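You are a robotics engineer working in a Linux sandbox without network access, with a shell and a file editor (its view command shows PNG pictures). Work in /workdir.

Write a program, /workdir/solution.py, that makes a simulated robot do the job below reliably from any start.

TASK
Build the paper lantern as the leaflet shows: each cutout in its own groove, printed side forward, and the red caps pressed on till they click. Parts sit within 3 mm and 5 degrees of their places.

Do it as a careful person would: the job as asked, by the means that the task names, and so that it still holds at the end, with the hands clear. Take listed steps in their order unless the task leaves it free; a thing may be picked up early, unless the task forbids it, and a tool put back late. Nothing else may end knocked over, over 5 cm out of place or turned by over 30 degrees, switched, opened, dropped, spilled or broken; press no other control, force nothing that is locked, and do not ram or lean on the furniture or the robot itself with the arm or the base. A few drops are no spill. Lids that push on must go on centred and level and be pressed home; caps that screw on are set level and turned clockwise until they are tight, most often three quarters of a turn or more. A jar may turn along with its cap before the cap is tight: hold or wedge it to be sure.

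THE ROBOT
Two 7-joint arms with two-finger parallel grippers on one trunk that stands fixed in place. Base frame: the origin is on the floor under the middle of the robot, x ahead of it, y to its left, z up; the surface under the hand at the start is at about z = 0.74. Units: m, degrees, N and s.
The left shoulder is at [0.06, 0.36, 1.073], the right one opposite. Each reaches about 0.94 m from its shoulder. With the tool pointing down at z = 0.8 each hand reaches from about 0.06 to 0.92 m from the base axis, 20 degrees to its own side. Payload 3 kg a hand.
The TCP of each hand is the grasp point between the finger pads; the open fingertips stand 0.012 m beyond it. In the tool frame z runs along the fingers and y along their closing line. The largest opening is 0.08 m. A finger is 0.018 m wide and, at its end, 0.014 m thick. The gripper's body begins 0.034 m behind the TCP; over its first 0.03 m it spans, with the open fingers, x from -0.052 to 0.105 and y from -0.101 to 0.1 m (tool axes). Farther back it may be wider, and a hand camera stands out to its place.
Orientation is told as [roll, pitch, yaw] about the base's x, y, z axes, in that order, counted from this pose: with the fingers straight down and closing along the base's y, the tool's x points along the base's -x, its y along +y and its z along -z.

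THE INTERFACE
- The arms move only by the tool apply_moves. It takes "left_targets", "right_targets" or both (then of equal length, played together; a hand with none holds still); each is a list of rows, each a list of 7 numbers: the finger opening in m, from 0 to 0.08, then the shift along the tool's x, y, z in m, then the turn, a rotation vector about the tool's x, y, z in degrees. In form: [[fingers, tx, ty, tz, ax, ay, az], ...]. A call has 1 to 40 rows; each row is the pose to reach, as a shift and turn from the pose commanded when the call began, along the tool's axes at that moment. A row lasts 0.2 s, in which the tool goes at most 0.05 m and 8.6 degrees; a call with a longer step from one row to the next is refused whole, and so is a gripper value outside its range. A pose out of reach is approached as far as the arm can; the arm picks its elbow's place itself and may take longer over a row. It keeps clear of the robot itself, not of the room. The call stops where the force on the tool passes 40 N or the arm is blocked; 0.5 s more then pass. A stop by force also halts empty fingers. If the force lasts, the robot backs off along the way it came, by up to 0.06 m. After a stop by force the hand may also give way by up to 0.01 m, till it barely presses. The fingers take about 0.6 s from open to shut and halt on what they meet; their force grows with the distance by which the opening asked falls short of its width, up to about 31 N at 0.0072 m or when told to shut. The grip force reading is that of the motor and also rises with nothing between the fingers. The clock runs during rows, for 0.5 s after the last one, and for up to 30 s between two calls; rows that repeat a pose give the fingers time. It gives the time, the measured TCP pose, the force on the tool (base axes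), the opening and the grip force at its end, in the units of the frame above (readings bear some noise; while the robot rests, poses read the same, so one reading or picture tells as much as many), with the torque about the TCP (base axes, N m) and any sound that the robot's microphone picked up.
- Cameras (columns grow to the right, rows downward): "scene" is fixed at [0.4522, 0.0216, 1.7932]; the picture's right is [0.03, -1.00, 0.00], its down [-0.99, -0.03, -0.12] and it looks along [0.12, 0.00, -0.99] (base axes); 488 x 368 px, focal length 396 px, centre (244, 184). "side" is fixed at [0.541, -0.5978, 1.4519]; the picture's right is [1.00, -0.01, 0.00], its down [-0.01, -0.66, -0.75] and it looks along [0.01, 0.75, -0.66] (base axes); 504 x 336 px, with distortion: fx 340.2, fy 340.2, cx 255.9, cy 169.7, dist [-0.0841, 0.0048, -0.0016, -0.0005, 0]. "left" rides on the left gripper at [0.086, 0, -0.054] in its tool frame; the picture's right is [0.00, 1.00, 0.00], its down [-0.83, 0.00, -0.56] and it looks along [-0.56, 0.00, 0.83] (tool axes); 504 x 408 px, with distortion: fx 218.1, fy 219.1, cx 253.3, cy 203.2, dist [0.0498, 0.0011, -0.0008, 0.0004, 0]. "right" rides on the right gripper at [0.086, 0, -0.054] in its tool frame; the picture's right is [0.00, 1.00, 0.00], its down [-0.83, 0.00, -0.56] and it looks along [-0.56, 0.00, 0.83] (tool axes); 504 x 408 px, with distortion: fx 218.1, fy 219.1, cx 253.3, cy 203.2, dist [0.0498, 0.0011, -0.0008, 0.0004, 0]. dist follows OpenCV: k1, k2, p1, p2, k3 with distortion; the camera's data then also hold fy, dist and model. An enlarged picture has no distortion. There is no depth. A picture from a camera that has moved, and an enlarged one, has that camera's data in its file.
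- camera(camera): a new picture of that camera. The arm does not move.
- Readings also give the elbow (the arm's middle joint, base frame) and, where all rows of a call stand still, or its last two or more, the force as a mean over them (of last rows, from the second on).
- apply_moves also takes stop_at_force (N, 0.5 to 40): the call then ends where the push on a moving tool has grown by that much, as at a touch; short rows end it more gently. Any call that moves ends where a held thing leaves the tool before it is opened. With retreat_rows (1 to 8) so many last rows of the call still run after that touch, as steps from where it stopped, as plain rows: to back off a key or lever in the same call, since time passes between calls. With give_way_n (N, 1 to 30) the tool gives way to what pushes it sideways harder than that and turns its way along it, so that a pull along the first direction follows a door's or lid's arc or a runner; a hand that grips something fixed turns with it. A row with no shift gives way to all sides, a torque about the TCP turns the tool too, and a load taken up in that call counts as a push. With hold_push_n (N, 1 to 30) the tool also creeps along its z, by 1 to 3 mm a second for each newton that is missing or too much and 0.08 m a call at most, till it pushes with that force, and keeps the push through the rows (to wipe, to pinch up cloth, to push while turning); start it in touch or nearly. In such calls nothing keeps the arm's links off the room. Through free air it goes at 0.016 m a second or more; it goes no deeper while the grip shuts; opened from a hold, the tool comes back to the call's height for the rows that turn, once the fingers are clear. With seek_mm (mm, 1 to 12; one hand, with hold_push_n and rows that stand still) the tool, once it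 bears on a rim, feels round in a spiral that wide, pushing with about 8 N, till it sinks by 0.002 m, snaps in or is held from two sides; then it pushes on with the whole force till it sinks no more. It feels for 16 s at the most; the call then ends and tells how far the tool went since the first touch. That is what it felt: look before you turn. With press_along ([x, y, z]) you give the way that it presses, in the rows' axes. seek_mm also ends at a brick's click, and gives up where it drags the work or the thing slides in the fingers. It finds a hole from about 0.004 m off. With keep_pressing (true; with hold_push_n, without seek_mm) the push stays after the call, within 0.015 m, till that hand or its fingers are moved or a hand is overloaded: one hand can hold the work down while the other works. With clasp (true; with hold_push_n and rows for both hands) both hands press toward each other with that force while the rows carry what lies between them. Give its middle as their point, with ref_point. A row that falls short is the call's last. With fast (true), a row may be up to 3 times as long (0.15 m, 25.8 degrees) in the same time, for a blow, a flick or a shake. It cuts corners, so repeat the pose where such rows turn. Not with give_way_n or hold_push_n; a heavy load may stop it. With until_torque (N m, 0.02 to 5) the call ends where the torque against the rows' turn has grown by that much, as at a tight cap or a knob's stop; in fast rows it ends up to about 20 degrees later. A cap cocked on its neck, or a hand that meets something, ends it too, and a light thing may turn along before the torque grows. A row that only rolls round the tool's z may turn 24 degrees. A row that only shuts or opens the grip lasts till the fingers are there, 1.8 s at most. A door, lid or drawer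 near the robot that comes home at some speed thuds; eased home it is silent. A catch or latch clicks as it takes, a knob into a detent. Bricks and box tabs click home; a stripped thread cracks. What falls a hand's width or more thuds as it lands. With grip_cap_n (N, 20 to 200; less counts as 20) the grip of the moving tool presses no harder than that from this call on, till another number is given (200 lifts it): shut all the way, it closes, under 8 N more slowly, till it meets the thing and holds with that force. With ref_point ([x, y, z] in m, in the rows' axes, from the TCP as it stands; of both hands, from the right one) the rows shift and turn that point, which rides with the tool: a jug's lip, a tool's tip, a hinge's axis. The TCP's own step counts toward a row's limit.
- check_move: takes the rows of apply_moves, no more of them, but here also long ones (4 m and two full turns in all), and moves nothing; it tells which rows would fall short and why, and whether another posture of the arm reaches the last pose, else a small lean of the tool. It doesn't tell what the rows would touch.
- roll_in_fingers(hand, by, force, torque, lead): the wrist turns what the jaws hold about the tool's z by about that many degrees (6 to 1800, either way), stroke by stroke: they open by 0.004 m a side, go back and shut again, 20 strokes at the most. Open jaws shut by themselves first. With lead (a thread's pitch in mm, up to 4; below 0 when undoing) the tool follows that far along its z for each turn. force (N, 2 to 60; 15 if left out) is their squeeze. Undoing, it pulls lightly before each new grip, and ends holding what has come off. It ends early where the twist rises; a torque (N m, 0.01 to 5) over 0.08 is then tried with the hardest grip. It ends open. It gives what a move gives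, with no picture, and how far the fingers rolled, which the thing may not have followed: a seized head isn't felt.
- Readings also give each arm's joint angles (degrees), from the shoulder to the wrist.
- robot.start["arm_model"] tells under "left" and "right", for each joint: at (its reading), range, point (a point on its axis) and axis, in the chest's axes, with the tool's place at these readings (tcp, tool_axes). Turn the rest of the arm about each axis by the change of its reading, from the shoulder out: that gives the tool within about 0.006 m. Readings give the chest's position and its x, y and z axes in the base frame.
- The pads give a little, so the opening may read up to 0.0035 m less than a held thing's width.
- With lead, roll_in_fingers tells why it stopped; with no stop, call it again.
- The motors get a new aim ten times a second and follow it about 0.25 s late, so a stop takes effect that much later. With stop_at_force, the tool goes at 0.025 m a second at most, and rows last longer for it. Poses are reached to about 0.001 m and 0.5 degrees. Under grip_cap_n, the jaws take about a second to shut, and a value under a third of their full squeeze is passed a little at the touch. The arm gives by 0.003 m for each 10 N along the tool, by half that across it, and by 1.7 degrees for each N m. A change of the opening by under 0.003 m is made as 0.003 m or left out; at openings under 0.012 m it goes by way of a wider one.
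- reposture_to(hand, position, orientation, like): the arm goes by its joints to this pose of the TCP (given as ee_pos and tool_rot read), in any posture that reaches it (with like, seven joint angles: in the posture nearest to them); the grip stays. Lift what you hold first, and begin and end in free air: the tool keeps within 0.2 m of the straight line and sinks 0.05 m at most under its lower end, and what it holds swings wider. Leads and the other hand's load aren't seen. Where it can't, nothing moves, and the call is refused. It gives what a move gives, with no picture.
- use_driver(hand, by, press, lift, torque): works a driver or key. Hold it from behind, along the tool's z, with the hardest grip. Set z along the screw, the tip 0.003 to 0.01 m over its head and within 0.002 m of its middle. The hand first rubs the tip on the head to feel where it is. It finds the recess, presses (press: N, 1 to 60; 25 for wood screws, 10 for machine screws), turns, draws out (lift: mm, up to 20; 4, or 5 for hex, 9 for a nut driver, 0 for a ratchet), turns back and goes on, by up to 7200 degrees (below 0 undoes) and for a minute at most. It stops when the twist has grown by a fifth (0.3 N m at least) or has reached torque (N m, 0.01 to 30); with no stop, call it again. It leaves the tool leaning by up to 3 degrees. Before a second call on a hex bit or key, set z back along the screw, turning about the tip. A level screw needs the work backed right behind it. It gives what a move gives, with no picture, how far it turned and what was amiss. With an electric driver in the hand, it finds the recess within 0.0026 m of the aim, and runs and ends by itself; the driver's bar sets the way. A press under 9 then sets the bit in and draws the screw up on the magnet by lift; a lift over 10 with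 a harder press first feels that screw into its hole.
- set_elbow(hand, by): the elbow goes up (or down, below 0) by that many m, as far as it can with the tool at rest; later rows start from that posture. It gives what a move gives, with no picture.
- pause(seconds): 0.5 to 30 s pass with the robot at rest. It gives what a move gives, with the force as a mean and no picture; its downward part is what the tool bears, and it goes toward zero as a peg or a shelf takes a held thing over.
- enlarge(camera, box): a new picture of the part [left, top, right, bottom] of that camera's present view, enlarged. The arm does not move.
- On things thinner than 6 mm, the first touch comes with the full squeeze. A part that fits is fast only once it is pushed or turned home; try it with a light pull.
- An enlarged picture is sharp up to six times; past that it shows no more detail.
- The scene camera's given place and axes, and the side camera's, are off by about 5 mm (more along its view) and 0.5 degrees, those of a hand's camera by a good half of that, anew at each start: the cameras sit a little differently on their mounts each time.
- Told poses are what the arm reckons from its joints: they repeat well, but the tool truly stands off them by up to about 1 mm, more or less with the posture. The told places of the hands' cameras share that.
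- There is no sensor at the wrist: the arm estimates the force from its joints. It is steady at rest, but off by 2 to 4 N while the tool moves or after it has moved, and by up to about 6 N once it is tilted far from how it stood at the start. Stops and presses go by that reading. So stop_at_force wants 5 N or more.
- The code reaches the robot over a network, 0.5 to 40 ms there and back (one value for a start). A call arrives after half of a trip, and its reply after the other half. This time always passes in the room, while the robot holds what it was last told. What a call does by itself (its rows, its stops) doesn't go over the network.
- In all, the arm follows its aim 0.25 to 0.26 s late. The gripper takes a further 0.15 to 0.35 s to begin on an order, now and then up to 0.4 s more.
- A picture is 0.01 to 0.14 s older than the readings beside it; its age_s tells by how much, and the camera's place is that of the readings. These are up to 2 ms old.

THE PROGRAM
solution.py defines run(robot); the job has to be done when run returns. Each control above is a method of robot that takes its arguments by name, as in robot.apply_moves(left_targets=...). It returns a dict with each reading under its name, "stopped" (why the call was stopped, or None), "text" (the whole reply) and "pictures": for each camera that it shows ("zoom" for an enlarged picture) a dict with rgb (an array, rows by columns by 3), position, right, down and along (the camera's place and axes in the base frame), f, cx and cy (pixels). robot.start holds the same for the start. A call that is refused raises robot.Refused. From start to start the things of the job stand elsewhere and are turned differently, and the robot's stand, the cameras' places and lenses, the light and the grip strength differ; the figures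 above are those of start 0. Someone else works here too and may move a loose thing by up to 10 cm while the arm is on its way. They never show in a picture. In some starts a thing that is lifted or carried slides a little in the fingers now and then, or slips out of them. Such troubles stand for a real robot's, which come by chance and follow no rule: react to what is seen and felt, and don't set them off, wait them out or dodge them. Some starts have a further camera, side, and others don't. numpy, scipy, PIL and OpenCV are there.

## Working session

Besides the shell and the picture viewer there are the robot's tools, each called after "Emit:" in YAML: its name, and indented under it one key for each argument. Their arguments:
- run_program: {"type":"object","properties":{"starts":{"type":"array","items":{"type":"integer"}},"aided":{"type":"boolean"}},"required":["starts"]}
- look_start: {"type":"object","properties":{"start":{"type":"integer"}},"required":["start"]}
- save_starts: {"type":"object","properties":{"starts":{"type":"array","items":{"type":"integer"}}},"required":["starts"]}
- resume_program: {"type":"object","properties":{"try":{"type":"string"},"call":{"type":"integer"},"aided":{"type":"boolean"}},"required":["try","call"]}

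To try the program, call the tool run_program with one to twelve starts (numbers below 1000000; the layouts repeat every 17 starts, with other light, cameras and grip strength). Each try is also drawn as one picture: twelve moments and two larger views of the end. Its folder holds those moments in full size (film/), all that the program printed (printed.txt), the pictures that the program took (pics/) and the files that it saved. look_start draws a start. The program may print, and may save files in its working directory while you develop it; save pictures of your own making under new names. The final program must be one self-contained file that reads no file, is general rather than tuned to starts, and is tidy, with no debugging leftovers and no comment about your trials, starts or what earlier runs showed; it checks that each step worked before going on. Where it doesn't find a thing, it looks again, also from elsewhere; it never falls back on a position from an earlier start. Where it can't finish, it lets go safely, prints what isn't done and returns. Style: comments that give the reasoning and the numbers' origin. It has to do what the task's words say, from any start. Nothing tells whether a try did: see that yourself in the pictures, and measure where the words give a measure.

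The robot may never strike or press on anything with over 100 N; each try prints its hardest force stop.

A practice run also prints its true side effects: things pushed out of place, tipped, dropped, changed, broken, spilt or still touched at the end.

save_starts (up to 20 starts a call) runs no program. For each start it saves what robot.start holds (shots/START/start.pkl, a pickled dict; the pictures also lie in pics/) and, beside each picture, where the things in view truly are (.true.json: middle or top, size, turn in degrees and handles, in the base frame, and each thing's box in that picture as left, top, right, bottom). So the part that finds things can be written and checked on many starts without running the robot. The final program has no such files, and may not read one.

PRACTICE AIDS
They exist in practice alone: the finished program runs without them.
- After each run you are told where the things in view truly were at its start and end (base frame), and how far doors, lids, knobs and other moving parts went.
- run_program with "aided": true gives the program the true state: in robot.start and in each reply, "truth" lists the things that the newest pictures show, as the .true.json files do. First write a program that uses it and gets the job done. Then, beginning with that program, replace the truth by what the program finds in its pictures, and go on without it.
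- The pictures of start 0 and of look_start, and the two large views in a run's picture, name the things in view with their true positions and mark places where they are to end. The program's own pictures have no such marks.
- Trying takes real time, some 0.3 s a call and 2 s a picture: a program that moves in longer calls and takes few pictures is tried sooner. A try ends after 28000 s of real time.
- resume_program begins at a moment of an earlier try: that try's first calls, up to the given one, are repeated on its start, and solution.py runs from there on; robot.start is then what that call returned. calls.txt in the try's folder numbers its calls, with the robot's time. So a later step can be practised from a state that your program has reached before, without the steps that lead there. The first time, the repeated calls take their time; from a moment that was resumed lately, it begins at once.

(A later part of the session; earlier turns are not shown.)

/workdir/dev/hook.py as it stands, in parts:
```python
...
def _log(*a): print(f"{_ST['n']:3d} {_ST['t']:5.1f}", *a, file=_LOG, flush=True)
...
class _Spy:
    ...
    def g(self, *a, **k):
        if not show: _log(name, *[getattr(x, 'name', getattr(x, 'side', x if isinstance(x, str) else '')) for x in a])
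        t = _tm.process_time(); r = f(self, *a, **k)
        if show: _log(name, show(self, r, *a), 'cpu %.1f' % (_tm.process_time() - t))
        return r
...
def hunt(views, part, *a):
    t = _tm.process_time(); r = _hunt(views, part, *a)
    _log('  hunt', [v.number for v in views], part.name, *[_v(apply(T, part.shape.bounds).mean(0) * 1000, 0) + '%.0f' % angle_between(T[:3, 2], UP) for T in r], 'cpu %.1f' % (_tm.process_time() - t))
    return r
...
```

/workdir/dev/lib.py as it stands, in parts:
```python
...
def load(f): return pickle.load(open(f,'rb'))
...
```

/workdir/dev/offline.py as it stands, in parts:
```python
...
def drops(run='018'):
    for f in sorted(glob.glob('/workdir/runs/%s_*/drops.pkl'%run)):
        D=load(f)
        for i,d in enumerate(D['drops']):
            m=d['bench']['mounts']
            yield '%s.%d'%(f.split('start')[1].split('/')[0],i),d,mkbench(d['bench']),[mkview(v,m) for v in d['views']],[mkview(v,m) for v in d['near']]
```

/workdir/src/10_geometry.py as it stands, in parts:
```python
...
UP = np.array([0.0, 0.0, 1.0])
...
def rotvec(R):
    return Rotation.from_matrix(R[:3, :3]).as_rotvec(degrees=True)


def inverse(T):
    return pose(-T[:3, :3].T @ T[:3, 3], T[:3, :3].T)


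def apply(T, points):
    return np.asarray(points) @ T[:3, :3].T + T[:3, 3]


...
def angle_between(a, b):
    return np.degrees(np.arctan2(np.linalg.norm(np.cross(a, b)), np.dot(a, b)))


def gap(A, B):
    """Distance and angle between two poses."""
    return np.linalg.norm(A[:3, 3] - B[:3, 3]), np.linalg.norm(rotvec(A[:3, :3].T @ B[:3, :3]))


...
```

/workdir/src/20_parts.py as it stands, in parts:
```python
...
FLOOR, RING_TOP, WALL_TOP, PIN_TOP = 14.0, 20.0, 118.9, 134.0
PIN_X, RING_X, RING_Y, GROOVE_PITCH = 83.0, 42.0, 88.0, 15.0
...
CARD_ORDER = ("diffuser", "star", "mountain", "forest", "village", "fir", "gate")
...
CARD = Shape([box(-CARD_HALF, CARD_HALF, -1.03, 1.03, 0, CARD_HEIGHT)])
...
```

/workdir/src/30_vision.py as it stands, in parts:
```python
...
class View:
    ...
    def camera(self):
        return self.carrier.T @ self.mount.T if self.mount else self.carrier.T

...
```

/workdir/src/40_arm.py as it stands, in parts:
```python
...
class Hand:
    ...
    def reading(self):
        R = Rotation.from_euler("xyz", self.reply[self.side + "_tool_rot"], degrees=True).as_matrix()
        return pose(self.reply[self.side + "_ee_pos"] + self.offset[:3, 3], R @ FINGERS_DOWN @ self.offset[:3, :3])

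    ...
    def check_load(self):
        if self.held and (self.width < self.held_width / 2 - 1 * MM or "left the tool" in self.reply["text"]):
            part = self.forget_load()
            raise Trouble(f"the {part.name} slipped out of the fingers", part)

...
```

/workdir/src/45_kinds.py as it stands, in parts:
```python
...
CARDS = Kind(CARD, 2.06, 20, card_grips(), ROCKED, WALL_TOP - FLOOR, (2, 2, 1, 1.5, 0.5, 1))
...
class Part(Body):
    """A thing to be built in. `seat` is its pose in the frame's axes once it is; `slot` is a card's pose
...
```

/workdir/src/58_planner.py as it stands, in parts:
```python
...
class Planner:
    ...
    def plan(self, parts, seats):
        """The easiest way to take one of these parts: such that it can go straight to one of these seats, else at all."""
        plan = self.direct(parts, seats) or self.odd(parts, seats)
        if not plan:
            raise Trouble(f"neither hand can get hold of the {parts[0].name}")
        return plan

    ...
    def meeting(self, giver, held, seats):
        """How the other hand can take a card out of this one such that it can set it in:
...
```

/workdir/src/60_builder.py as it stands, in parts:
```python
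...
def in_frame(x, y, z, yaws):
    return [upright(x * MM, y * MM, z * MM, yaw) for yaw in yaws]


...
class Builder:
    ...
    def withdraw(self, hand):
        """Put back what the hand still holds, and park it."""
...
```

```bash
cd /workdir; cat src/30_vision.py src/35_search.py; cat dev/hook.py; cat dev/build.py
```

```text
# ----------------------------------------------------------------------------------------------
# Pictures, and fitting shapes to their edges
# ----------------------------------------------------------------------------------------------

# Where a hand's camera is told to sit (tool axes); its x is the picture's right, its z the view.
MOUNT = pose((0.086, 0.0, -0.05405), turn((0, -34.22, 0)) @ turn((0, 0, 90)))


class Body:
    """A shape with a pose: in the base frame, or in the tool frame of the hand that holds it.

    `slack` says how far a fit may move it from `prior`: three shifts (mm) and three turns
    (degrees) along its own axes."""

    def __init__(self, shape, T, slack=None, hand=None, name=""):
        self.shape, self.T, self.hand, self.name = shape, T, hand, name
        self.prior, self.slack = T, slack
        self.support = self.seen = 0.0
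        self.colour = None

    def loosen(self, slack, T=None):
        self.T = self.prior = self.T if T is None else T
        self.slack = slack
        return self

    def nudge(self, step):
        self.T = self.T @ pose(step[:3], turn(np.degrees(step[3:])))


class View:
    """An undistorted picture with its camera. For a hand's camera, `mount` is a Body in the tool frame."""

    def __init__(self, picture, mount=None, blockers=()):
        self.rgb = np.asarray(picture["rgb"])[..., :3]
        self.smooth = cv2.GaussianBlur(self.rgb.astype(np.float32), (0, 0), 0.7)
        self.f, self.centre = float(picture["f"]), np.array([picture["cx"], picture["cy"]], float)
        self.size = np.array(self.rgb.shape[1::-1])
        axes = np.column_stack([picture[k] for k in ("right", "down", "along")])
        told = pose(picture["position"], Rotation.from_matrix(axes).as_matrix())
        self.mount, self.blockers, self.tensors = mount, list(blockers), {}
        # The told pose of the tool is a Body too, so that a fit can allow for its small errors.
        self.carrier = Body(None, told @ inverse(MOUNT) if mount else told)

    @property
    def camera(self):
        return self.carrier.T @ self.mount.T if self.mount else self.carrier.T

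    def place(self, body):
        """A body's pose in the base frame when the picture was taken."""
        return self.carrier.T @ body.T if body.hand else body.T

    def project(self, points):
        """Pixels and depths of points in the base frame."""
        local = apply(inverse(self.camera), points)
        depth = np.maximum(local[..., 2], 1e-3)
        return local[..., :2] / depth[..., None] * self.f + self.centre, depth

    def on_level(self, pixels, z):
        """Where the lines of sight through these pixels meet the level z."""
        flat = (np.asarray(pixels, float) - self.centre) / self.f
        rays = np.concatenate([flat, np.ones_like(flat[..., :1])], -1) @ self.camera[:3, :3].T
        eye = self.camera[:3, 3]
        return eye + rays * ((z - eye[2]) / np.minimum(rays[..., 2], -1e-3))[..., None]

    def edge_tensor(self, blur_px):
        """Direction and (saturated) strength of the colour edges, spread over so many pixels."""
        if blur_px not in self.tensors:
            gx, gy = (cv2.Sobel(self.smooth, cv2.CV_32F, *d) / 8 for d in ((1, 0), (0, 1)))
            tensor = np.dstack([(gx * gx).sum(2), (gx * gy).sum(2), (gy * gy).sum(2)])
            tensor /= tensor[..., :1] + tensor[..., 2:] + 10.0 ** 2
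            self.tensors[blur_px] = cv2.GaussianBlur(tensor, (0, 0), blur_px)
        return self.tensors[blur_px]

    def inside(self, pixels, margin=3):
        return np.all((pixels > margin) & (pixels < self.size - 1 - margin), -1)

    def visible(self, points, others=(), grow=1.0 * MM, own=None):
        """Which points (of the body `own`) lie in the picture, behind neither the hand nor other bodies."""
        shown = self.inside(self.project(points)[0])
        for body in dict.fromkeys(b for b in [*self.blockers, *others] if b is not own):
            into = inverse(self.place(body))
            shown[shown] = ~body.shape.hides(apply(into, self.camera[:3, 3]), apply(into, points[shown]), grow)
        return shown


def sample(image, pixels):
    """Bilinear look-up at an array of (column, row)."""
    flat = pixels.reshape(-1, 2).astype(np.float32)
    count = len(flat)
    flat = np.resize(flat, (count // 1024 + 1, 1024, 2))
    values = cv2.remap(image, flat, None, cv2.INTER_LINEAR, borderMode=cv2.BORDER_REPLICATE)
    return values.reshape((-1,) + image.shape[2:])[:count].reshape(pixels.shape[:-1] + image.shape[2:])


class Outline:
    """The points on a body's edges that a view should show, and where it does show edges near them."""

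    def __init__(self, view, body, others, spacing_px=7.0, grow=1.0 * MM):
        self.view, self.body = view, body
        T, shape = view.place(body), body.shape
        points, edge = shape.outline(apply(inverse(T), view.camera[:3, 3]), spacing_px / view.f)
        shown = view.visible(apply(T, points), others, grow, body)
        self.points, self.edge = points[shown], edge[shown]
        self.tangents = unit(shape.b[self.edge] - shape.a[self.edge])

    def in_picture(self):
        T = self.view.place(self.body)
        pixels, depth = self.view.project(apply(T, self.points))
        ahead = self.view.project(apply(T, self.points + 1e-4 * self.tangents))[0]
        along = unit(ahead - pixels)
        return pixels, depth, along, along[:, ::-1] * (1, -1)

    def measure(self, reach):
        """Look across each point, up to `reach` (m; 2.5 px at least), for a step in colour."""
        pixels, depth, along, self.normals = self.in_picture()
        span = np.clip(reach * self.view.f / depth, 2.5, 40)
        steps = np.arange(-np.ceil(span.max()) - 2, np.ceil(span.max()) + 2.1, 0.5)
        grid = pixels[:, None] + steps[:, None] * self.normals[:, None]
        profile = sum(sample(self.view.smooth, grid + k * along[:, None]) for k in (-2, -1, 0, 1, 2)) / 5
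        slope = np.linalg.norm(profile[:, 2:] - profile[:, :-2], axis=2)    # levels per pixel
        left, mid, right, steps = slope[:, :-2], slope[:, 1:-1], slope[:, 2:], steps[2:-2]
        peak = (mid >= left) & (mid > right) & (np.abs(steps) <= span[:, None])
        merit = peak * np.sqrt(np.minimum(mid, 40)) * np.exp(-0.7 * (steps / span[:, None]) ** 2)
        i, j = np.arange(len(pixels)), merit.argmax(1)
        bend = np.minimum(left[i, j] - 2 * mid[i, j] + right[i, j], -1e-6)
        offset = steps[j] + 0.25 * np.clip((left[i, j] - right[i, j]) / bend, -1, 1)
        self.found = pixels + offset[:, None] * self.normals
        # Grain alone gives slopes of up to about 2 levels a pixel; from 8 on an edge is beyond doubt.
        self.quality = np.clip((mid[i, j] - 2) / 6, 0, 1) * peak[i, j]
        # Points on one edge share their errors, so a long edge counts as no more than four.
        self.share = np.minimum(1, 4 / np.bincount(self.edge)[self.edge])

    def residuals(self):
        """Distances (m) from the edges found, their noise, the points, and d(distance)/d(point)."""
        view = self.view
        points = apply(view.place(self.body), self.points)
        pixels, depth = view.project(points)
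        slant = np.sum(self.normals * (pixels - view.centre), 1) / view.f
        gradient = np.c_[self.normals, -slant] @ view.camera[:3, :3].T
        scale = depth / view.f
        noise = np.hypot(0.4 * scale, 0.12 * MM)    # 0.4 px in the picture, 0.12 mm in the shapes
        return np.sum(self.normals * (pixels - self.found), 1) * scale, noise, points, gradient


def solve(outlines, free, reach):
    """One robust Gauss-Newton step on the poses of the free bodies."""
    column = {id(b): slice(6 * i, 6 * i + 6) for i, b in enumerate(free)}
    H, g = np.zeros((6 * len(free),) * 2), np.zeros(6 * len(free))
    for body in free:
        slack = np.r_[np.array(body.slack[:3]) * MM, np.radians(body.slack[3:])]
        off = inverse(body.prior) @ body.T
        H[column[id(body)], column[id(body)]] += np.diag(slack ** -2)
        g[column[id(body)]] += np.r_[off[:3, 3], np.radians(rotvec(off))] / slack ** 2
    for o in outlines:
        r, noise, points, gradient = o.residuals()
        movers = [(o.body, o.view.place(o.body), 1), (o.view.mount, o.view.camera, -1)]
        if not o.body.hand:
            movers.append((o.view.carrier, o.view.carrier.T, -1))
        J = np.zeros((len(r), len(g)))
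        for body, T, sign in movers:
            if id(body) in column:
                J[:, column[id(body)]] = sign * np.c_[gradient @ T[:3, :3],
                                                      np.cross(points - T[:3, 3], gradient) @ T[:3, :3]]
        weight = o.quality * o.share / noise ** 2 / (1 + (r / np.maximum(2 * noise, reach / 2)) ** 2) ** 2
        H += J.T @ (J * weight[:, None])
        g += J.T @ (weight * r)
    step = -np.linalg.solve(H, g)
    for body in free:
        body.nudge(step[column[id(body)]])


def fit(views, bodies, others=(), reaches=(4, 2, 1, 0.5), also_free=()):
    """Move the bodies onto the edges in the views, looking ever less far (mm).

    Each body's `support` is then the part of its visible outline that lies on an edge."""
    free = [b for b in [*bodies, *also_free] if b.slack is not None]
    outlines = []
    for reach in np.array(reaches) * MM:
        outlines = [Outline(v, b, [*bodies, *others], grow=min(reach, 1.5 * MM)) for v in views for b in bodies]
        outlines = [o for o in outlines if len(o.points)]
        for o in outlines:
            o.measure(reach)
        for _ in range(3):
            solve(outlines, free, reach)
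    for body in bodies:
        hits = [np.zeros(0)]
        for o in outlines:
            if o.body is body:
                r, noise = o.residuals()[:2]
                hits.append((np.abs(r) < 2.5 * noise) & (o.quality > 0.15))
        hits = np.concatenate(hits)
        body.seen, body.support = len(hits), hits.sum() / max(len(hits), 1)
    return outlines


def edge_scores(view, body, moves, blur, others=()):
    """How well the body's outline lies on edges after each of many small moves (4 x 4, its own axes)."""
    outline = Outline(view, body, others, spacing_px=10.0)
    if len(outline.points) < 8:
        return np.zeros(len(moves))
    _, depth, _, normals = outline.in_picture()
    nx, ny = normals.T
    blur_px = max(1.0, round(2 * blur * MM * view.f / np.median(depth)) / 2)
    placed = view.place(body) @ moves
    pixels = view.project(outline.points @ placed[:, :3, :3].transpose(0, 2, 1) + placed[:, None, :3, 3])[0]
    xx, xy, yy = np.moveaxis(sample(view.edge_tensor(blur_px), pixels), -1, 0)
    across = xx * nx * nx + 2 * xy * nx * ny + yy * ny * ny
    # An edge along the outline counts for it, one across it (clutter) against it.
    # Long edges count with the root of their length, so that short ones are heard too.
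    weight = np.bincount(outline.edge)[outline.edge] ** -0.5
    return ((1.5 * across - 0.5 * (xx + yy)) * view.inside(pixels)) @ weight / weight.sum()


def grid_moves(x=(0,), y=(0,), z=(0,), about_x=(0,), about_y=(0,), about_z=(0,)):
    """All combinations of these shifts (mm) and turns (degrees), as poses."""
    grid = np.array(list(itertools.product(x, y, z, about_x, about_y, about_z)), float)
    moves = turns_about(Rotation.from_rotvec(grid[:, 3:], degrees=True), np.zeros(3))
    moves[:, :3, 3] += grid[:, :3] * MM
    return moves


def spread(limit, step):
    return np.arange(-round(limit / step), round(limit / step) + 1) * step


def snap(views, body, moves, blur, others=()):
    """Make the one of these moves after which the body fits the views best, give or take `blur` mm."""
    scores = sum(edge_scores(v, body, moves, blur, others) for v in views)
    body.T = body.T @ moves[scores.argmax()]
    return scores.max() / len(views)

class PlanView:
    """Pictures redrawn as from straight above, for finding a shape wherever and however it is turned."""

    CELL, CORNER, CELLS = 2 * MM, np.array([0.25, -0.6]), (400, 640)    # what the two arms reach

    def __init__(self, views):
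        self.views, self.spectra = views, {}
        self.places = self.CORNER + np.stack(np.indices(self.CELLS), -1) * self.CELL

    def redrawn(self, view, z):
        """The picture as if all of it lay at the level z, and which cells it covers."""
        points = np.dstack([self.places, np.full(self.CELLS, z)])
        pixels = view.project(points)[0]
        coarse = view.visible(points[2::4, 2::4].reshape(-1, 3), grow=3 * MM).reshape(np.array(self.CELLS) // 4)
        return sample(view.smooth, pixels), np.kron(ndimage.binary_erosion(coarse), np.ones((4, 4), bool))

    def spectrum(self, z):
        """Edges at the level z, as complex numbers of twice their direction: so both sides of a
        line agree, and edges that cross (the mat's grid, clutter) cancel."""
        key = round(z / MM)
        if key not in self.spectra:
            field, count = 0, 0.5
            for view in self.views:
                image, covered = self.redrawn(view, z)
                g = (cv2.Sobel(image, cv2.CV_32F, 0, 1) + 1j * cv2.Sobel(image, cv2.CV_32F, 1, 0)) / 8
                field = field + covered * (g * g).sum(2) / ((np.abs(g) ** 2).sum(2) + 10.0 ** 2)
                count = count + covered
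            self.spectra[key] = fft.fft2(ndimage.gaussian_filter(field / count, 1.3).astype(np.complex64))
        return self.spectra[key]

    def search(self, shape, z, yaws, count):
        """The upright poses at which the shape's level rims lie best on edges, best first."""
        rim = shape.sharp & (np.abs(shape.a[:, 2] - shape.b[:, 2]) < 1e-6) & (
            np.maximum(shape.n1[:, 2], shape.n2[:, 2]) > 0.9)
        a, b = shape.a[rim], shape.b[rim]
        counts = np.ceil(np.linalg.norm(b - a, axis=1) / self.CELL).astype(int)
        along = np.concatenate([(np.arange(c) + 0.5) / c for c in counts])
        steps = np.repeat(b - a, counts, axis=0)
        points = np.repeat(a, counts, axis=0) + along[:, None] * steps
        normals = -np.exp(2j * np.arctan2(steps[:, 1], steps[:, 0]))
        weights = np.linalg.norm(steps, axis=1) / np.repeat(counts, counts)
        levels = np.round(points[:, 2], 4)
        best, best_yaw = np.full(self.CELLS, -1.0), np.zeros(self.CELLS)
        for yaw in yaws:
            cells = np.round(apply(upright(0, 0, 0, yaw), points)[:, :2] / self.CELL).astype(int)
            product = 0
            for level in np.unique(levels):
                here, template = levels == level, np.zeros(self.CELLS, np.complex64)
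                np.add.at(template, tuple(cells[here].T), (weights * normals)[here] * np.exp(2j * np.radians(yaw)))
                product = product + self.spectrum(z + level) * np.conj(fft.fft2(template))
            score = fft.ifft2(product).real / weights.sum()
            best_yaw[score > best], best = yaw, np.maximum(best, score)
        peaks = np.argwhere(best == ndimage.maximum_filter(best, 9))
        peaks = sorted(map(tuple, peaks), key=lambda cell: -best[cell])[:count]
        return [upright(*self.places[cell], z, best_yaw[cell]) for cell in peaks]

# ---- development only: log, record and draw ----
import pickle as _pk, time as _tm, os as _os, traceback as _tb, sys as _sys
_LOG = open(_os.environ.get('HOOKLOG', 'log.txt'), 'w'); _REC = []; _VIEWS = []; _ST = {'t': 0.0, 'n': 0, 'truth': {}}
def _log(*a): print(f"{_ST['n']:3d} {_ST['t']:5.1f}", *a, file=_LOG, flush=True)
def _v(x, n=1): return '[' + ' '.join(f'{v:.{n}f}' for v in np.ravel(x)) + ']'
def _p6(T): return _v(T[:3, 3] * 1000) + _v(rotvec(T))
class _Spy:
    def __init__(s, robot): s.r = robot; s.start = robot.start; s.Refused = robot.Refused; _REC.append(('start', None, s.pack(robot.start)))
    def pack(s, o):
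        o = dict(o)
        if 'pictures' in o: o['pictures'] = {k: {**p, 'rgb': cv2.imencode('.png', np.ascontiguousarray(p['rgb']))[1]} for k, p in o['pictures'].items()}
        return o
    def __getattr__(s, name):
        def call(**kw):
            o = getattr(s.r, name)(**kw); _ST['n'] += 1; _ST['t'] = o.get('time_s', _ST['t'])
            if not _os.environ.get('HOOKLOG'): _REC.append((name, kw, s.pack(o)))
            if name not in ('enlarge', 'camera'):
                side = 'left' if 'left_targets' in kw or kw.get('hand') == 'left' else 'right'
                extra = {k: v for k, v in kw.items() if 'targets' not in k}
                words = [l for l in o['text'].splitlines() if not l.startswith(('left_', 'right_', 'chest', 'time_s')) and 'joints allow' not in l]
                rows = kw.get(side + '_targets', [[0] * 7])
                _log('   ', name[:5], side[0], len(rows), _v(np.array(rows[-1][:4]) * 1000), extra or '', '->', _v(np.array(o[side + '_ee_pos']) * 1000), 'F', _v(o[side + '_force']), 'w %.1f g %.0f' % (o[side + '_width'] * 1000, o[side + '_grasp_force']), ' | '.join(words).split(';')[0].replace('the force on the tool changed by as much as was asked', 'touch')[:200])
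            return o
        return call
_View_init = View.__init__
def _vi(self, *a, **k):
    _View_init(self, *a, **k); self.number = _ST['n']
View.__init__ = _vi
_fit = fit
def fit(views, bodies, others=(), reaches=(4, 2, 1, 0.5), also_free=()):
    before = [b.T for b in bodies]
    O = _fit(views, bodies, others, reaches, also_free)
    for b, T in zip(bodies, before):
        _log('  fit', [v.number for v in views], b.name, '%.2f/%d' % (b.support, b.seen), 'moved', _p6(inverse(T) @ b.T), 'at', _v(b.T[:3, 3] * 1000), '%.1f tilt %.1f' % (heading(b.T), angle_between(b.T[:3, 2], -UP if b.hand else UP)))
    if _os.environ.get('HOOKDRAW'):
        for v in views:
            im = getattr(v, 'drawn', {}); v.drawn = im
            for b in bodies: im[b.name] = [(o.in_picture()[0], (np.abs(o.residuals()[0]) < 2.5 * o.residuals()[1]) & (o.quality > .15)) for o in O if o.view is v and o.body is b]
            pic = cv2.resize(np.ascontiguousarray(v.rgb), None, fx=2, fy=2, interpolation=cv2.INTER_CUBIC)
            for lst in im.values():
                for px, ok in lst:
                    for p, k in zip(px, ok): cv2.circle(pic, tuple(int(c) for c in ((p + .5) * 2 - .5) * 16), 20, (0, 255, 0) if k else (255, 0, 255), -1, cv2.LINE_AA, 4)
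            cv2.imwrite('%s/%03d.jpg' % (_os.environ['HOOKDRAW'], v.number), pic[..., ::-1])
    return O
def _wrap(cls, name, show=None):
    f = getattr(cls, name)
    def g(self, *a, **k):
        if not show: _log(name, *[getattr(x, 'name', getattr(x, 'side', x if isinstance(x, str) else '')) for x in a])
        t = _tm.process_time(); r = f(self, *a, **k)
        if show: _log(name, show(self, r, *a), 'cpu %.1f' % (_tm.process_time() - t))
        return r
    setattr(cls, name, g)
_wrap(Planner, 'plan', lambda s, p, *a: f"{p.part.name} {p.hand.side} grasp {_v(p.grasp[:3, 3] * 1000)} lean {angle_between(p.grasp[:3, 2], -UP):.0f} width {p.width} odd {p.odd} tool tilt {angle_between((p.part.T @ p.grasp)[:3, 2], -UP):.0f}")
_wrap(Planner, 'way_out', lambda s, r, *a: _v(r, 2))
_wrap(Planner, 'standing_place', lambda s, r, h: r is not None and f"{_p6(r)} tool tilt {angle_between(r[:3, 2], -UP):.0f} part tilt {angle_between((r @ h.held.T)[:3, 2], UP):.0f}")
_hunt = hunt
def hunt(views, part, *a):
    t = _tm.process_time(); r = _hunt(views, part, *a)
    _log('  hunt', [v.number for v in views], part.name, *[_v(apply(T, part.shape.bounds).mean(0) * 1000, 0) + '%.0f' % angle_between(T[:3, 2], UP) for T in r], 'cpu %.1f' % (_tm.process_time() - t))
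    return r
_wrap(Finder, 'calibrate', lambda s, r: ' '.join(_p6(inverse(MOUNT) @ h.mount.T) + _v(h.base[:3, 3] * 1000) for h in s.bench.hands))
for _c, _n in ((Builder, 'take'), (Builder, 'set_in'), (Builder, 'show_card'), (Builder, 'press'), (Finder, 'survey'), (Finder, 'examine'), (Builder, 'find_again'), (Builder, 'hand_over'), (Builder, 'stand_up'), (Builder, 'close_on')):
    _wrap(_c, _n)
_Trouble_init = Trouble.__init__
def _ti(self, *a):
    _log('TROUBLE', a[0]); _Trouble_init(self, *a)
Trouble.__init__ = _ti
_run = run
def run(robot):
    try:
        _run(_Spy(robot))
    except BaseException:
        _log(_tb.format_exc()); raise
    finally:
        _log('end cpu %.0f' % _tm.process_time())
        if not _os.environ.get('HOOKLOG'): _pk.dump(_REC, open('rec.pkl', 'wb'))
_play = Hand.play
def _pl(self, poses, **o):
    r = _play(self, poses, **o)
    b = _ST.get('b')
    if self.held and b and _ST.get('seat') is not None:
        A = inverse(b.frame.T @ _ST['seat']) @ self.reading() @ self.held.T; A = pose(rotation=_ST['seat'][:3, :3]) @ A @ pose(rotation=_ST['seat'][:3, :3].T)
        if np.linalg.norm(A[:2, 3]) < .01: _log('      off seat', _p6(A))
    return r
Hand.play = _pl
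_above = Builder.above
def _ab(self, hand, seat, *a):
    _ST['b'], _ST['seat'] = self.bench, seat; return _above(self, hand, seat, *a)
Builder.above = _ab
_wrap(Builder, 'seated', lambda s, r, p: f"{p.name} {r}")
"""build.py [extra files...]: concatenate src (and dev-only extras) into solution.py"""
import glob,sys
parts=[open(f).read() for f in sorted(glob.glob('/workdir/src/[0-9]*.py'))]+[open(f).read() for f in sys.argv[1:]]
text='\n'.join(parts)
compile(text,'solution.py','exec')
open('/workdir/solution.py','w').write(text)
print(len(text.splitlines()),'lines')
```

```bash
cd /workdir; cat dev/drop.py dev/t_hunt.py dev/offline.py dev/sumry.py dev/state.py dev/replay.py; ls runs | tail -30; ls /tmp/*.pkl
```

```text
# ---- development only: let parts fall on their way, to see how they land ----
def _build(self):
    bench=_ST['bench']=self.bench; robot=bench.left.robot
    rng=np.random.default_rng(int(abs(robot.start['left_ee_pos'][0])*1e4+abs(robot.start['right_ee_pos'][2])*1e7+robot.start['pictures']['left']['rgb'].sum()))
    first=[]; ov=self.finder.overviews
    def spy():
        for v in ov():
            if not first: first.extend(v)
            yield v
    self.finder.overviews=spy
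    self.finder.survey()
    out=dict(first=[_dump_view(v) for v in first],bench0=_dump_bench(bench),drops=[])
    grooves=[(name,in_frame(0,(3-i)*GROOVE_PITCH,FLOOR,[0])) for i,name in enumerate(CARD_ORDER)]
    k=int(rng.integers(0,5))
    for name,seats in grooves[:k]: self.install(name,seats)
    for name,seats in grooves[k:k+3]:
        try:
            plan=self.plan([p for p in bench.parts if p.name==name],seats); hand,part=plan.hand,plan.part
            rise=bench.rise
            def norise(h,spare=0.):
                if not h.held: rise(h,spare)
            bench.rise=norise
            self.take(plan); bench.rise=rise
            top=bench.raised(hand,hand.T); over=bench.raised(hand,self.above(hand,plan.seat,part.kind.entry+6))
            up=hand.line(hand.T,top,0.025); across=hand.line(top,over)
            u=rng.random()
            if u<.25: poses=up[:int(rng.integers(2,len(up)+1))]; hand.play(poses[:-1]); rest=poses[-1:]*2; where='lift %d/%d'%(len(poses),len(up))
            else:
                hand.play(up); i=int(rng.integers(0,len(across))); where='across %d/%d'%(i,len(across))
                if i>3: hand.move(across[i-3])
                rest=(across+across[-1:]*2)[max(0,i-2) if i>3 else 0:i+3]
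            back=inverse(hand.T); hand.forget_load()
            rows=[[0.0 if j<len(rest)-3 else 0.014,*map(float,(back@T)[:3,3]),*map(float,rotvec(back@T))] for j,T in enumerate(map(hand.within_reach,rest))]
            hand.reply=robot.apply_moves(**{hand.side+'_targets':rows}); hand.opening=0.014; hand.T=hand.reading(); at=hand.T@inverse(plan.grasp)
            bench.parts.remove(part)
            bench.rise(hand,0.05); hand.opening=WIDE_OPEN
            for views in ov(): break
            bench.park(bench.left); bench.park(bench.right)
            truth={t['name']+str(t['centre']):t for c in ('scene',) for t in robot.camera(camera=c).get('truth',[])}
            me=[t for t in truth.values() if t['name'].startswith(name)]
            print(name,where,'from',_v(at[:3,3]*1000,0),'->',[(t['centre'],t['yaw'],t['tilt'],t['foot_top_z']) for t in me])
            near=[]
            for yaw in (-50,0,50):
                c=np.array(me[0]['centre']) if me else at[:3,3]
                try: near.append(bench.look_at(Body(Shape([box(-110,110,-110,110,0,60)]),pose((c[0],c[1],ON_MAT)),name='spot'),25,[yaw],distance=0.36))
                except Trouble: pass
            out['drops'].append(dict(name=name,at=at,truth=list(truth.values()),bench=_dump_bench(bench),colour=part.colour,views=[_dump_view(v) for v in views],near=[_dump_view(v) for v in near]))
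        except Trouble as t:
            print('trouble',t); break
        finally: _pk.dump(out,open('drops.pkl','wb'))
Builder.build=_build
exec(open('/workdir/dev/offline.py').read())
import time
L={'diffuser':160,'star':90,'mountain':75,'forest':65,'village':55,'fir':50,'gate':75}
TOP=Body(Shape([box(-2000,3000,-3000,3000,-50,0)]),pose((0,0,TABLE)),name='top')
def wire(v,T,name,im,sc=1,col=(255,0,255)):
    for poly in [[(-75,0),(75,0),(75,104),(-75,104)],WINDOWS.get(name)]:
        if poly:
            p=np.array([(x,0,z) for x,z in poly])*MM
            cv2.polylines(im,[np.int32((v.project(apply(T,p))[0]+.5)*sc*16-8)],True,col,1,cv2.LINE_AA,4)
ims=[]; res={}
for tag,d,b,far,near in drops('018'):
    if sys.argv[1:] and tag not in sys.argv[1:]: continue
    for p in b.parts:
        p.colour=np.r_[p.colour,1-p.colour.sum()]*3*L[p.name] if p.kind is CARDS else {'tealight':np.array([217,207,188.]),'cap':np.array([125,57,46.]),'roof':np.array([110,79,51.])}[p.name]
    b.keep_out.colour=np.array([170,162,150.]); b.frame.colour=np.array([110,79,51.])
    for q in b.stands: q.colour=np.array([150,120,80.])
    c=d['colour']; part=Part(CARDS,d['at'],d['name']); part.colour=np.r_[c,1-c.sum()]*3*L[d['name']]
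    me=[t for t in d['truth'] if t['name'].startswith(d['name'])]
    likely=[s.T@T for s in b.stands for T in slot_places(3 if s.shape is STANDS[3] else 4) if all(gap(s.T@T,p.T)[0]>.01 for p in b.parts)]
    t=time.time(); P=hunt(far,part,b.bodies(),likely); t1=time.time()-t
    Q=hunt(near,part,b.bodies(),likely); t2=time.time()-t-t1
    T0=Q[0]; fit(near,[part.loosen((4,4,4,3,3,3),Q[0])],b.bodies(),(6,4,2,1,.6)); Q=[part.T]
    def err(T): return np.linalg.norm(apply(T,(0,0,.052))-me[0]['centre'])*1000 if me else -1
    res[tag]=Q[0]
    print('%5s %8s far %s | near %.1f -> %.1f mm sup %.2f/%d tilt %.0f/%s | %.1f %.1f s'%(tag,d['name'],[round(err(T)) for T in P],err(T0),err(Q[0]),part.support,part.seen,angle_between(Q[0][:3,2],UP),me and me[0]['tilt'],t1,t2),flush=True)
    v=near[len(near)//2]; im=np.ascontiguousarray(v.rgb); wire(v,Q[0],d['name'],im); cv2.putText(im,tag,(4,20),0,.7,(255,255,0),2)
    c=v.project(apply(Q[0],(0,0,.052)))[0]; x,y=np.int32(np.clip(c-150,0,v.size-300)); im=im[y:y+300,x:x+300].copy(); cv2.putText(im,tag,(4,20),0,.6,(255,255,0),2); ims.append(im)
pickle.dump(res,open('/tmp/hunt.pkl','wb'))
sheet(ims,5,'/workdir/v/a.png')
exec(open('/workdir/dev/lib.py').read())
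def mkview(d,mounts):
    v=View.__new__(View); v.rgb=cv2.imdecode(d['png'],1); v.smooth=cv2.GaussianBlur(v.rgb.astype(np.float32),(0,0),.7)
    v.f,v.centre=d['f'],d['centre']; v.size=np.array(v.rgb.shape[1::-1]); v.mount=Body(None,mounts[d['side']]); v.tensors={}
    v.carrier=Body(None,d['carrier']); v.blockers=[Body(gripper_shape(round(abs(d['half'])/MM*4)/4),np.eye(4),hand=True)]; v.side=d['side']
    return v
def mkbench(s):
    b=Bench.__new__(Bench); b.mat=Body(MAT,s['mat'],name='mat'); b.frame=Body(FRAME,s['frame'],FLAT,name='frame')
    b.keep_out=Body(Shape([box(-500,500,180+.36*z,400,0,z+10,False) for z in range(0,260,10)]),s['keep_out'],name='keep')
    b.stands=[Body(STANDS[n],T,FLAT,name='stand') for n,T in s['stands']]; b.parts=[]
    for p in s['parts']:
        q=Part(globals()[p['kind']],p['T'],p['name']); q.seat,q.slot,q.colour=p['seat'],p['slot'],p['colour']; q.stand=None if p['stand'] is None else b.stands[p['stand']]; b.parts.append(q)
    return b
def drops(run='018'):
    for f in sorted(glob.glob('/workdir/runs/%s_*/drops.pkl'%run)):
        D=load(f)
        for i,d in enumerate(D['drops']):
            m=d['bench']['mounts']
            yield '%s.%d'%(f.split('start')[1].split('/')[0],i),d,mkbench(d['bench']),[mkview(v,m) for v in d['views']],[mkview(v,m) for v in d['near']]
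"""sumry.py RUNPREFIX: events of each try"""
import sys,glob,re
for d in sorted(glob.glob('/workdir/runs/'+sys.argv[1]+'*')):
    print('==',d.split('/')[-1])
    for l in open(d+'/log.txt'):
        l=l.rstrip()
        m=re.search(r' (\d\.\d\d)/(\d+) ',l)
        if 'TROUBLE' in l or 'show_card' in l or 'end cpu' in l or 'Error' in l: print(l[:150])
        elif 'heard' in l or 'out of reach' in l: print(l[:10],l[l.index('->'):][:170])
        elif m and float(m[1])<.8 and 'card 0' not in l and float(l.split()[1])>100: print(l[:150])
# ---- development only: save the bench and views for offline work ----
def _dump_view(v):
    side=[h.side for h in _ST['bench'].hands if h.mount is v.mount][0]
    return dict(png=cv2.imencode('.png',np.ascontiguousarray(v.rgb))[1],f=v.f,centre=v.centre,carrier=v.carrier.T,side=side,half=v.blockers[0].shape.solids[1].corners[0,1] if v.blockers else None)
def _dump_bench(b):
    kinds={id(CARDS):'CARDS',id(TEALIGHTS):'TEALIGHTS',id(ROOFS):'ROOFS',id(CAPS):'CAPS'}
    return dict(mounts={h.side:h.mount.T for h in b.hands},bases={h.side:h.base for h in b.hands},frame=b.frame.T,mat=b.mat.T,keep_out=b.keep_out.T,
        stands=[(3 if s.shape is STANDS[3] else 4,s.T) for s in b.stands],
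        parts=[dict(kind=kinds[id(p.kind)],name=p.name,T=p.T,seat=p.seat,slot=p.slot,stand=b.stands.index(p.stand) if p.stand else None,colour=getattr(p,'colour',None)) for p in b.parts])
"""replay.py RUN: run the present source on a recorded try; log in v/log.txt, overlays in v/o/"""
import sys,os,glob,pickle,shutil,cv2
shutil.rmtree('/workdir/v/o',ignore_errors=True); os.makedirs('/workdir/v/o')
os.environ['HOOKLOG']='/workdir/v/log.txt'; os.environ['HOOKDRAW']='/workdir/v/o'
for f in sorted(glob.glob('/workdir/src/[0-9]*.py'))+['/workdir/dev/hook.py']: exec(compile(open(f).read(),f,'exec'))
def unpack(o):
    if 'pictures' in o: o=dict(o,pictures={k:{**p,'rgb':cv2.imdecode(p['rgb'],1)} for k,p in o['pictures'].items()})
    return o
class End(BaseException): pass
class Fake:
    class Refused(Exception): pass
    def __init__(s,rec,stop): s.rec=rec; s.i=0; s.start=unpack(rec[0][2]); s.stop=stop
    def __getattr__(s,name):
        def call(**kw):
            s.i+=1
            if s.i>=len(s.rec) or s.i>s.stop or s.rec[s.i][0]!=name: print('replay ends at',s.i,name); raise End
            return unpack(s.rec[s.i][2])
        return call
if __name__=='__main__':
    try: run(Fake(pickle.load(open(glob.glob('/workdir/runs/'+sys.argv[1]+'/rec.pkl')[0],'rb')),int(sys.argv[2]) if sys.argv[2:] else 1e9))
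    except End: pass
016_start14
016_start15
016_start16
016_start2
016_start5
016_start7
016_start8
016_start9
017_start16
017_start36
017_start37
017_start38
017_start40
017_start43
017_start50
017_start7
018_start0
018_start1
018_start10
018_start11
018_start13
018_start14
018_start3
018_start4
018_start5
018_start8
019_start0
020_start5
021_start0
022_start3
/tmp/clues.pkl
/tmp/hunt.pkl
```

```bash
cd /workdir; cat dev/lib.py; cat > dev/t_plan.py <<'EOF'
exec(open('/workdir/dev/offline.py').read())
import time
poses=pickle.load(open('/tmp/hunt.pkl','rb'))
def unpack(o):
    if 'pictures' in o: o=dict(o,pictures={k:{**p,'rgb':cv2.imdecode(p['rgb'],1)} for k,p in o['pictures'].items()})
    return o
class R: pass
for tag,d,b,far,near in drops('018'):
    if sys.argv[1:] and tag not in sys.argv[1:]: continue
    r=R(); r.start=unpack(pickle.load(open('/workdir/runs/018_start%s/rec.pkl'%tag.split('.')[0],'rb'))[0][2])
    b.hands=b.left,b.right=[Hand(r,s) for s in ('left','right')]
    part=Part(CARDS,poses[tag],d['name']); b.parts.append(part)
    seats=in_frame(0,(3-CARD_ORDER.index(part.name))*GROOVE_PITCH,FLOOR,[0])
    P=Planner(b); t=time.process_time()
    c=apply(part.T,CARD.bounds).mean(0)
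    s='%5s %8s at %s normal tilt %.0f'%(tag,part.name,np.round(c*1000),angle_between(part.T[:3,1],UP))
    try:
        p=P.plan([part],seats); t1=time.process_time()-t
        s+=' | %s odd %d w %.0f grasp %s tool tilt %.0f %.1fs'%(p.hand.side,p.odd,p.width,np.round(p.grasp[:3,3]*1000),angle_between((part.T@p.grasp)[:3,2],-UP),t1)
        if p.odd:
            part.hand=p.hand; T,g=P.meeting(p.hand,inverse(p.grasp),seats)
            s+=' meet giver z %s taker z %s grip %s'%(np.round(T[:3,2],1),np.round((T@inverse(p.grasp)@g)[:3,2],1),np.round(g[:3,3]*1000))
    except Trouble as e: s+=' | NONE %.1fs'%(time.process_time()-t)
    print(s,flush=True)
EOF
python dev/t_plan.py
```

```text
import glob,pickle,sys,os
for f in sorted(glob.glob('/workdir/src/[0-9]*.py')): exec(compile(open(f).read(),f,'exec'))
from PIL import Image
np.set_printoptions(precision=2,suppress=True,linewidth=160)
def load(f): return pickle.load(open(f,'rb'))
def overlay(view,outlines,scale=2,label=''):
    im=cv2.resize(np.ascontiguousarray(view.rgb),None,fx=scale,fy=scale,interpolation=cv2.INTER_CUBIC)
    for o in outlines:
        if o.view is not view: continue
        px=o.in_picture()[0]
        if hasattr(o,'found'): r,n=o.residuals()[:2]; ok=(np.abs(r)<2.5*n)&(o.quality>.15)
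        else: ok=np.ones(len(px),bool)
        for p,k in zip(px,ok): cv2.circle(im,tuple(int(v) for v in ((p+.5)*scale-.5)*16),16,(0,255,0) if k else (255,0,255),-1,cv2.LINE_AA,4)
    cv2.putText(im,label,(4,14),0,.5,(255,255,0),1)
    return im
def sheet(ims,cols,out):
    h=max(i.shape[0] for i in ims);w=max(i.shape[1] for i in ims)
    W=np.zeros((h*((len(ims)+cols-1)//cols),w*cols,3),np.uint8)
    for k,i in enumerate(ims): W[k//cols*h:k//cols*h+i.shape[0],k%cols*w:k%cols*w+i.shape[1]]=i
    Image.fromarray(W).save(out)
def p6(T): return np.r_[T[:3,3]*1000,rotvec(T)]
def fit_dims(make,d,keys,outlines,bodies,sig=0.5):
    """one GN step on dims, given measured outlines"""
    from scipy.optimize import least_squares
    os_=[o for o in outlines if o.body in bodies]
    sh=os_[0].body.shape
    ts=[np.sum((o.points-o.body.shape.a[o.edge])*o.tangents,1)/np.linalg.norm(o.body.shape.b[o.edge]-o.body.shape.a[o.edge],axis=1) for o in os_]
    def res(x):
        dd=dict(d); dd.update(zip(keys,x)); s=make(dd); R=[]
        for o,t in zip(os_,ts):
            keep=o.points; o.points=s.a[o.edge]+t[:,None]*(s.b[o.edge]-s.a[o.edge])
            r,n=o.residuals()[:2]; o.points=keep
            R.append(r/n*np.sqrt(o.quality*o.share))
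        return np.r_[np.concatenate(R),(x-x0)/sig]
    x0=np.array([d[k] for k in keys],float)
    r=least_squares(res,x0,loss='cauchy',f_scale=1.5,max_nfev=4,diff_step=None)
    d.update(zip(keys,r.x))
    for b in bodies: b.shape=make(d)
def joint(make,d,keys,O,bodies,free,reach,sig=2.,iters=3):
    """joint GN on dims and poses; bodies: list using make(d) (or dict body->make)"""
    mk=(lambda b:make) if callable(make) else (lambda b:make[id(b)])
    ts={id(o):np.sum((o.points-o.body.shape.a[o.edge])*o.tangents,1)/np.linalg.norm(o.body.shape.b[o.edge]-o.body.shape.a[o.edge],axis=1) for o in O if o.body in bodies}
    def pts(o,s): return s.a[o.edge]+ts[id(o)][:,None]*(s.b[o.edge]-s.a[o.edge])
    for it in range(iters):
        n=6*len(free); N=n+len(keys); col={id(b):slice(6*i,6*i+6) for i,b in enumerate(free)}
        H=np.zeros((N,N)); g=np.zeros(N)
        for b in free:
            sl=np.r_[np.array(b.slack[:3])*MM,np.radians(b.slack[3:])]; off=inverse(b.prior)@b.T
            H[col[id(b)],col[id(b)]]+=np.diag(sl**-2); g[col[id(b)]]+=np.r_[off[:3,3],np.radians(rotvec(off))]/sl**2
        H[n:,n:]+=np.eye(len(keys))/sig**2
        cache={}
        def sh(b,k):
            key=(id(mk(b)),k)
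            if key not in cache: cache[key]=mk(b)(d if k is None else {**d,k:d[k]+.01})
            return cache[key]
        for o in O:
            if o.body in bodies: o.points=pts(o,sh(o.body,None))
            r,noise,P,G=o.residuals(); J=np.zeros((len(r),N))
            mv=[(o.body,o.view.place(o.body),1),(o.view.mount,o.view.camera,-1)]+([] if o.body.hand else [(o.view.carrier,o.view.carrier.T,-1)])
            for b,T,s in mv:
                if id(b) in col: J[:,col[id(b)]]=s*np.c_[G@T[:3,:3],np.cross(P-T[:3,3],G)@T[:3,:3]]
            if o.body in bodies:
                GL=G@o.view.place(o.body)[:3,:3]
                for i,k in enumerate(keys): J[:,n+i]=np.sum(GL*(pts(o,sh(o.body,k))-o.points),1)/.01
            w=o.quality*o.share/noise**2/(1+(r/np.maximum(2*noise,reach*MM/2))**2)**2
            H+=J.T@(J*w[:,None]); g+=J.T@(w*r)
        C=np.linalg.inv(H); st=-C@g
        for b in free: b.nudge(st[col[id(b)]])
        for i,k in enumerate(keys): d[k]+=st[n+i]
        for b in bodies: b.shape=mk(b)(d)
    return dict(zip(keys,np.sqrt(np.diag(C))[n:]))
def measure_all(V,B,reach,others=()):
    O=[Outline(v,b,[*B,*others]) for v in V for b in B]; O=[o for o in O if len(o.points)]
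    for o in O: o.measure(reach*MM)
    return O
def showd(d,s): print(', '.join(f"{k}={d[k]:.2f}"+(f"({s[k]:.2f})" if k in s else '') for k in d))
  0.0     star at [738. 340. 806.] normal tilt 92 | left odd 0 w 2 grasp [-15.  -2. 101.] tool tilt 1 0.3s
  0.1 mountain at [697. -98. 806.] normal tilt 90 | right odd 0 w 2 grasp [ 15.  -0. 101.] tool tilt 0 0.1s
  0.2   forest at [646. 150. 868.] normal tilt 1 | left odd 0 w 2 grasp [-55.   4. 101.] tool tilt 88 1.3s
  1.0   forest at [562. -90. 786.] normal tilt 30 | left odd 1 w 14 grasp [ 0. 12. 97.] tool tilt 30 5.1s meet giver z [ 0.  -0.7 -0.7] taker z [-0.   0.7 -0.7] grip [-55.   0. 103.]
  1.1  village at [ 724. -177.  839.] normal tilt 112 | right odd 0 w 2 grasp [-15.   0. 102.] tool tilt 51 0.6s
  1.2      fir at [663. 105. 760.] normal tilt 167 | left odd 1 w 9 grasp [ 70. -12.  65.] tool tilt 13 3.5s meet giver z [ 0.  -0.7 -0.7] taker z [-0.   0.7 -0.7] grip [ 15.  -0. 101.]
 10.0 mountain at [696. -99. 777.] normal tilt 7 | right odd 1 w 14 grasp [40. 12. 97.] tool tilt 7 5.6s meet giver z [ 0.   0.7 -0.7] taker z [ 0.  -0.7 -0.7] grip [-15.   0. 103.]
 10.1   forest at [759. 280. 757.] normal tilt 147 | NONE 2.4s
 10.2  village at [826. -99. 806.] normal tilt 90 | right odd 0 w 2 grasp [ 15.  -0. 103.] tool tilt 16 0.2s
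 11.0     star at [598. 267. 791.] normal tilt 22 | left odd 1 w 14 grasp [40. 15.  7.] tool tilt 8 5.5s meet giver z [ 0.  -0.7 -0.7] taker z [-0.   0.7 -0.7] grip [-35.   0. 101.]
 11.1 mountain at [690. 162. 789.] normal tilt 129 | left odd 0 w 2 grasp [  0.  -4. 102.] tool tilt 38 1.0s
 11.2   forest at [813. 325. 779.] normal tilt 157 | left odd 1 w 9 grasp [-70. -12.  78.] tool tilt 23 2.8s meet giver z [ 0.  -0.7 -0.7] taker z [-0.   0.7 -0.7] grip [ 15.  -0. 104.]
 13.0 mountain at [516.  80. 810.] normal tilt 57 | right odd 0 w 2 grasp [-15.   0. 101.] tool tilt 81 0.1s
 13.1   forest at [766. 273. 825.] normal tilt 77 | left odd 0 w 2 grasp [ 25.  -0. 101.] tool tilt 22 0.2s
 13.2  village at [652. 140. 860.] normal tilt 27 | right odd 1 w 2 grasp [60.  0.  3.] tool tilt 64 7.8s meet giver z [ 0.   1.  -0.1] taker z [ 0.  -1.  -0.1] grip [-15.   0. 103.]
 14.0 diffuser at [721. 238. 826.] normal tilt 119 | left odd 0 w 2 grasp [-15.  -4. 101.] tool tilt 26 0.8s
  3.0 diffuser at [608.  43. 886.] normal tilt 95 | right odd 0 w 2 grasp [ 15.  -0. 101.] tool tilt 30 0.1s
  3.1     star at [653. 144. 787.] normal tilt 48 | right odd 0 w 2 grasp [-45.   0. 104.] tool tilt 47 3.4s
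  3.2 mountain at [689.  48. 737.] normal tilt 61 | NONE 2.6s
  4.0     star at [657. 153. 868.] normal tilt 0 | right odd 0 w 2 grasp [ 25.  -0. 101.] tool tilt 90 0.2s
  4.1 mountain at [692. -90. 771.] normal tilt 16 | right odd 1 w 9 grasp [70. 14. 78.] tool tilt 8 10.6s meet giver z [ 0.   0.8 -0.6] taker z [ 0.  -0.8 -0.6] grip [ 15.  -0. 101.]
  4.2   forest at [664.  72. 923.] normal tilt 125 | right odd 0 w 2 grasp [ 15.  -0. 101.] tool tilt 36 0.0s
  5.0   forest at [723. 121. 759.] normal tilt 170 | left odd 1 w 14 grasp [-40. -12.  97.] tool tilt 10 4.5s meet giver z [ 0.  -0.7 -0.7] taker z [-0.   0.7 -0.7] grip [ 25.  -0. 102.]
  5.1  village at [ 776. -199.  806.] normal tilt 90 | right odd 0 w 2 grasp [ 15.  -0. 101.] tool tilt 0 0.1s
  5.2      fir at [695. 244. 806.] normal tilt 90 | left odd 0 w 2 grasp [-15.   0. 101.] tool tilt 0 0.1s
```

```bash
cd /workdir; cat > dev/slip.py <<'EOF'
# ---- development only: let parts fall on their way, and see whether the program recovers ----
_SL = dict(due=None, rng=None)
_play3 = Hand.play
def _slip(self, poses, **o):
    if self.held and _SL['due'] is not None and not o and gap(self.T, poses[-1])[0] > 0.05:
        if _SL['due'] == 0:
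            _SL['due'] = None
            i = int(_SL['rng'].integers(max(1, len(poses) // 4), len(poses) + 1))
            poses = (poses + poses[-1:] * 3)[:i + 3]; back = inverse(self.T)
            rows = [[0.0 if j < len(poses) - 3 else self.held_width + 0.012, *map(float, (back @ T)[:3, 3]), *map(float, rotvec(back @ T))] for j, T in enumerate(poses)]
            self.robot.apply_moves(**{self.side + '_targets': rows})
            self.reply = self.robot.apply_moves(**{self.side + '_targets': [[0.0] * 7]})
            self.T = self.reading(); self.reply['text'] += ' left the tool'
            _log('DROPPED', self.held.name, 'row', i)
            t = [t for t in self.robot.camera(camera='scene').get('truth', []) if t['name'].startswith(self.held.name) or self.held.name in t['name']]
            _log('   truth', [(t['name'], t['centre'], t['yaw'], t['tilt']) for t in t])
            self.check_load()
        _SL['due'] -= 1
    return _play3(self, poses, **o)
Hand.play = _slip
_install = Builder.install
def _inst(self, name, seats):
    if _SL['rng'] is None:
        s = self.bench.left.robot.start
        _SL['rng'] = np.random.default_rng(int(s['pictures']['left']['rgb'].sum()) + SEED)
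    if name not in STEPS: return
    _SL['due'] = int(_SL['rng'].random() < 0.75) if name in DROPS else None
    try:
        _install(self, name, seats); _log('INSTALLED', name)
    except Trouble as t:
        _log('GAVE UP', name)
        for h in self.bench.hands:
            if h.held: self.withdraw(h)
Builder.install = _inst
EOF
cat > dev/cfg.py <<'EOF'
SEED = 0
STEPS = DROPS = ('diffuser', 'star', 'mountain', 'forest')
EOF
sed -i "s/if 'TROUBLE' in l or/if 'TROUBLE' in l or 'DROPPED' in l or 'INSTALLED' in l or 'GAVE UP' in l or ' truth ' in l or ' plan ' in l and 'odd' in l and ('odd True' in l or 'tilt [3-9]' in l) or/" dev/sumry.py
python dev/build.py dev/hook.py dev/cfg.py dev/slip.py
```

```text
2194 lines
```

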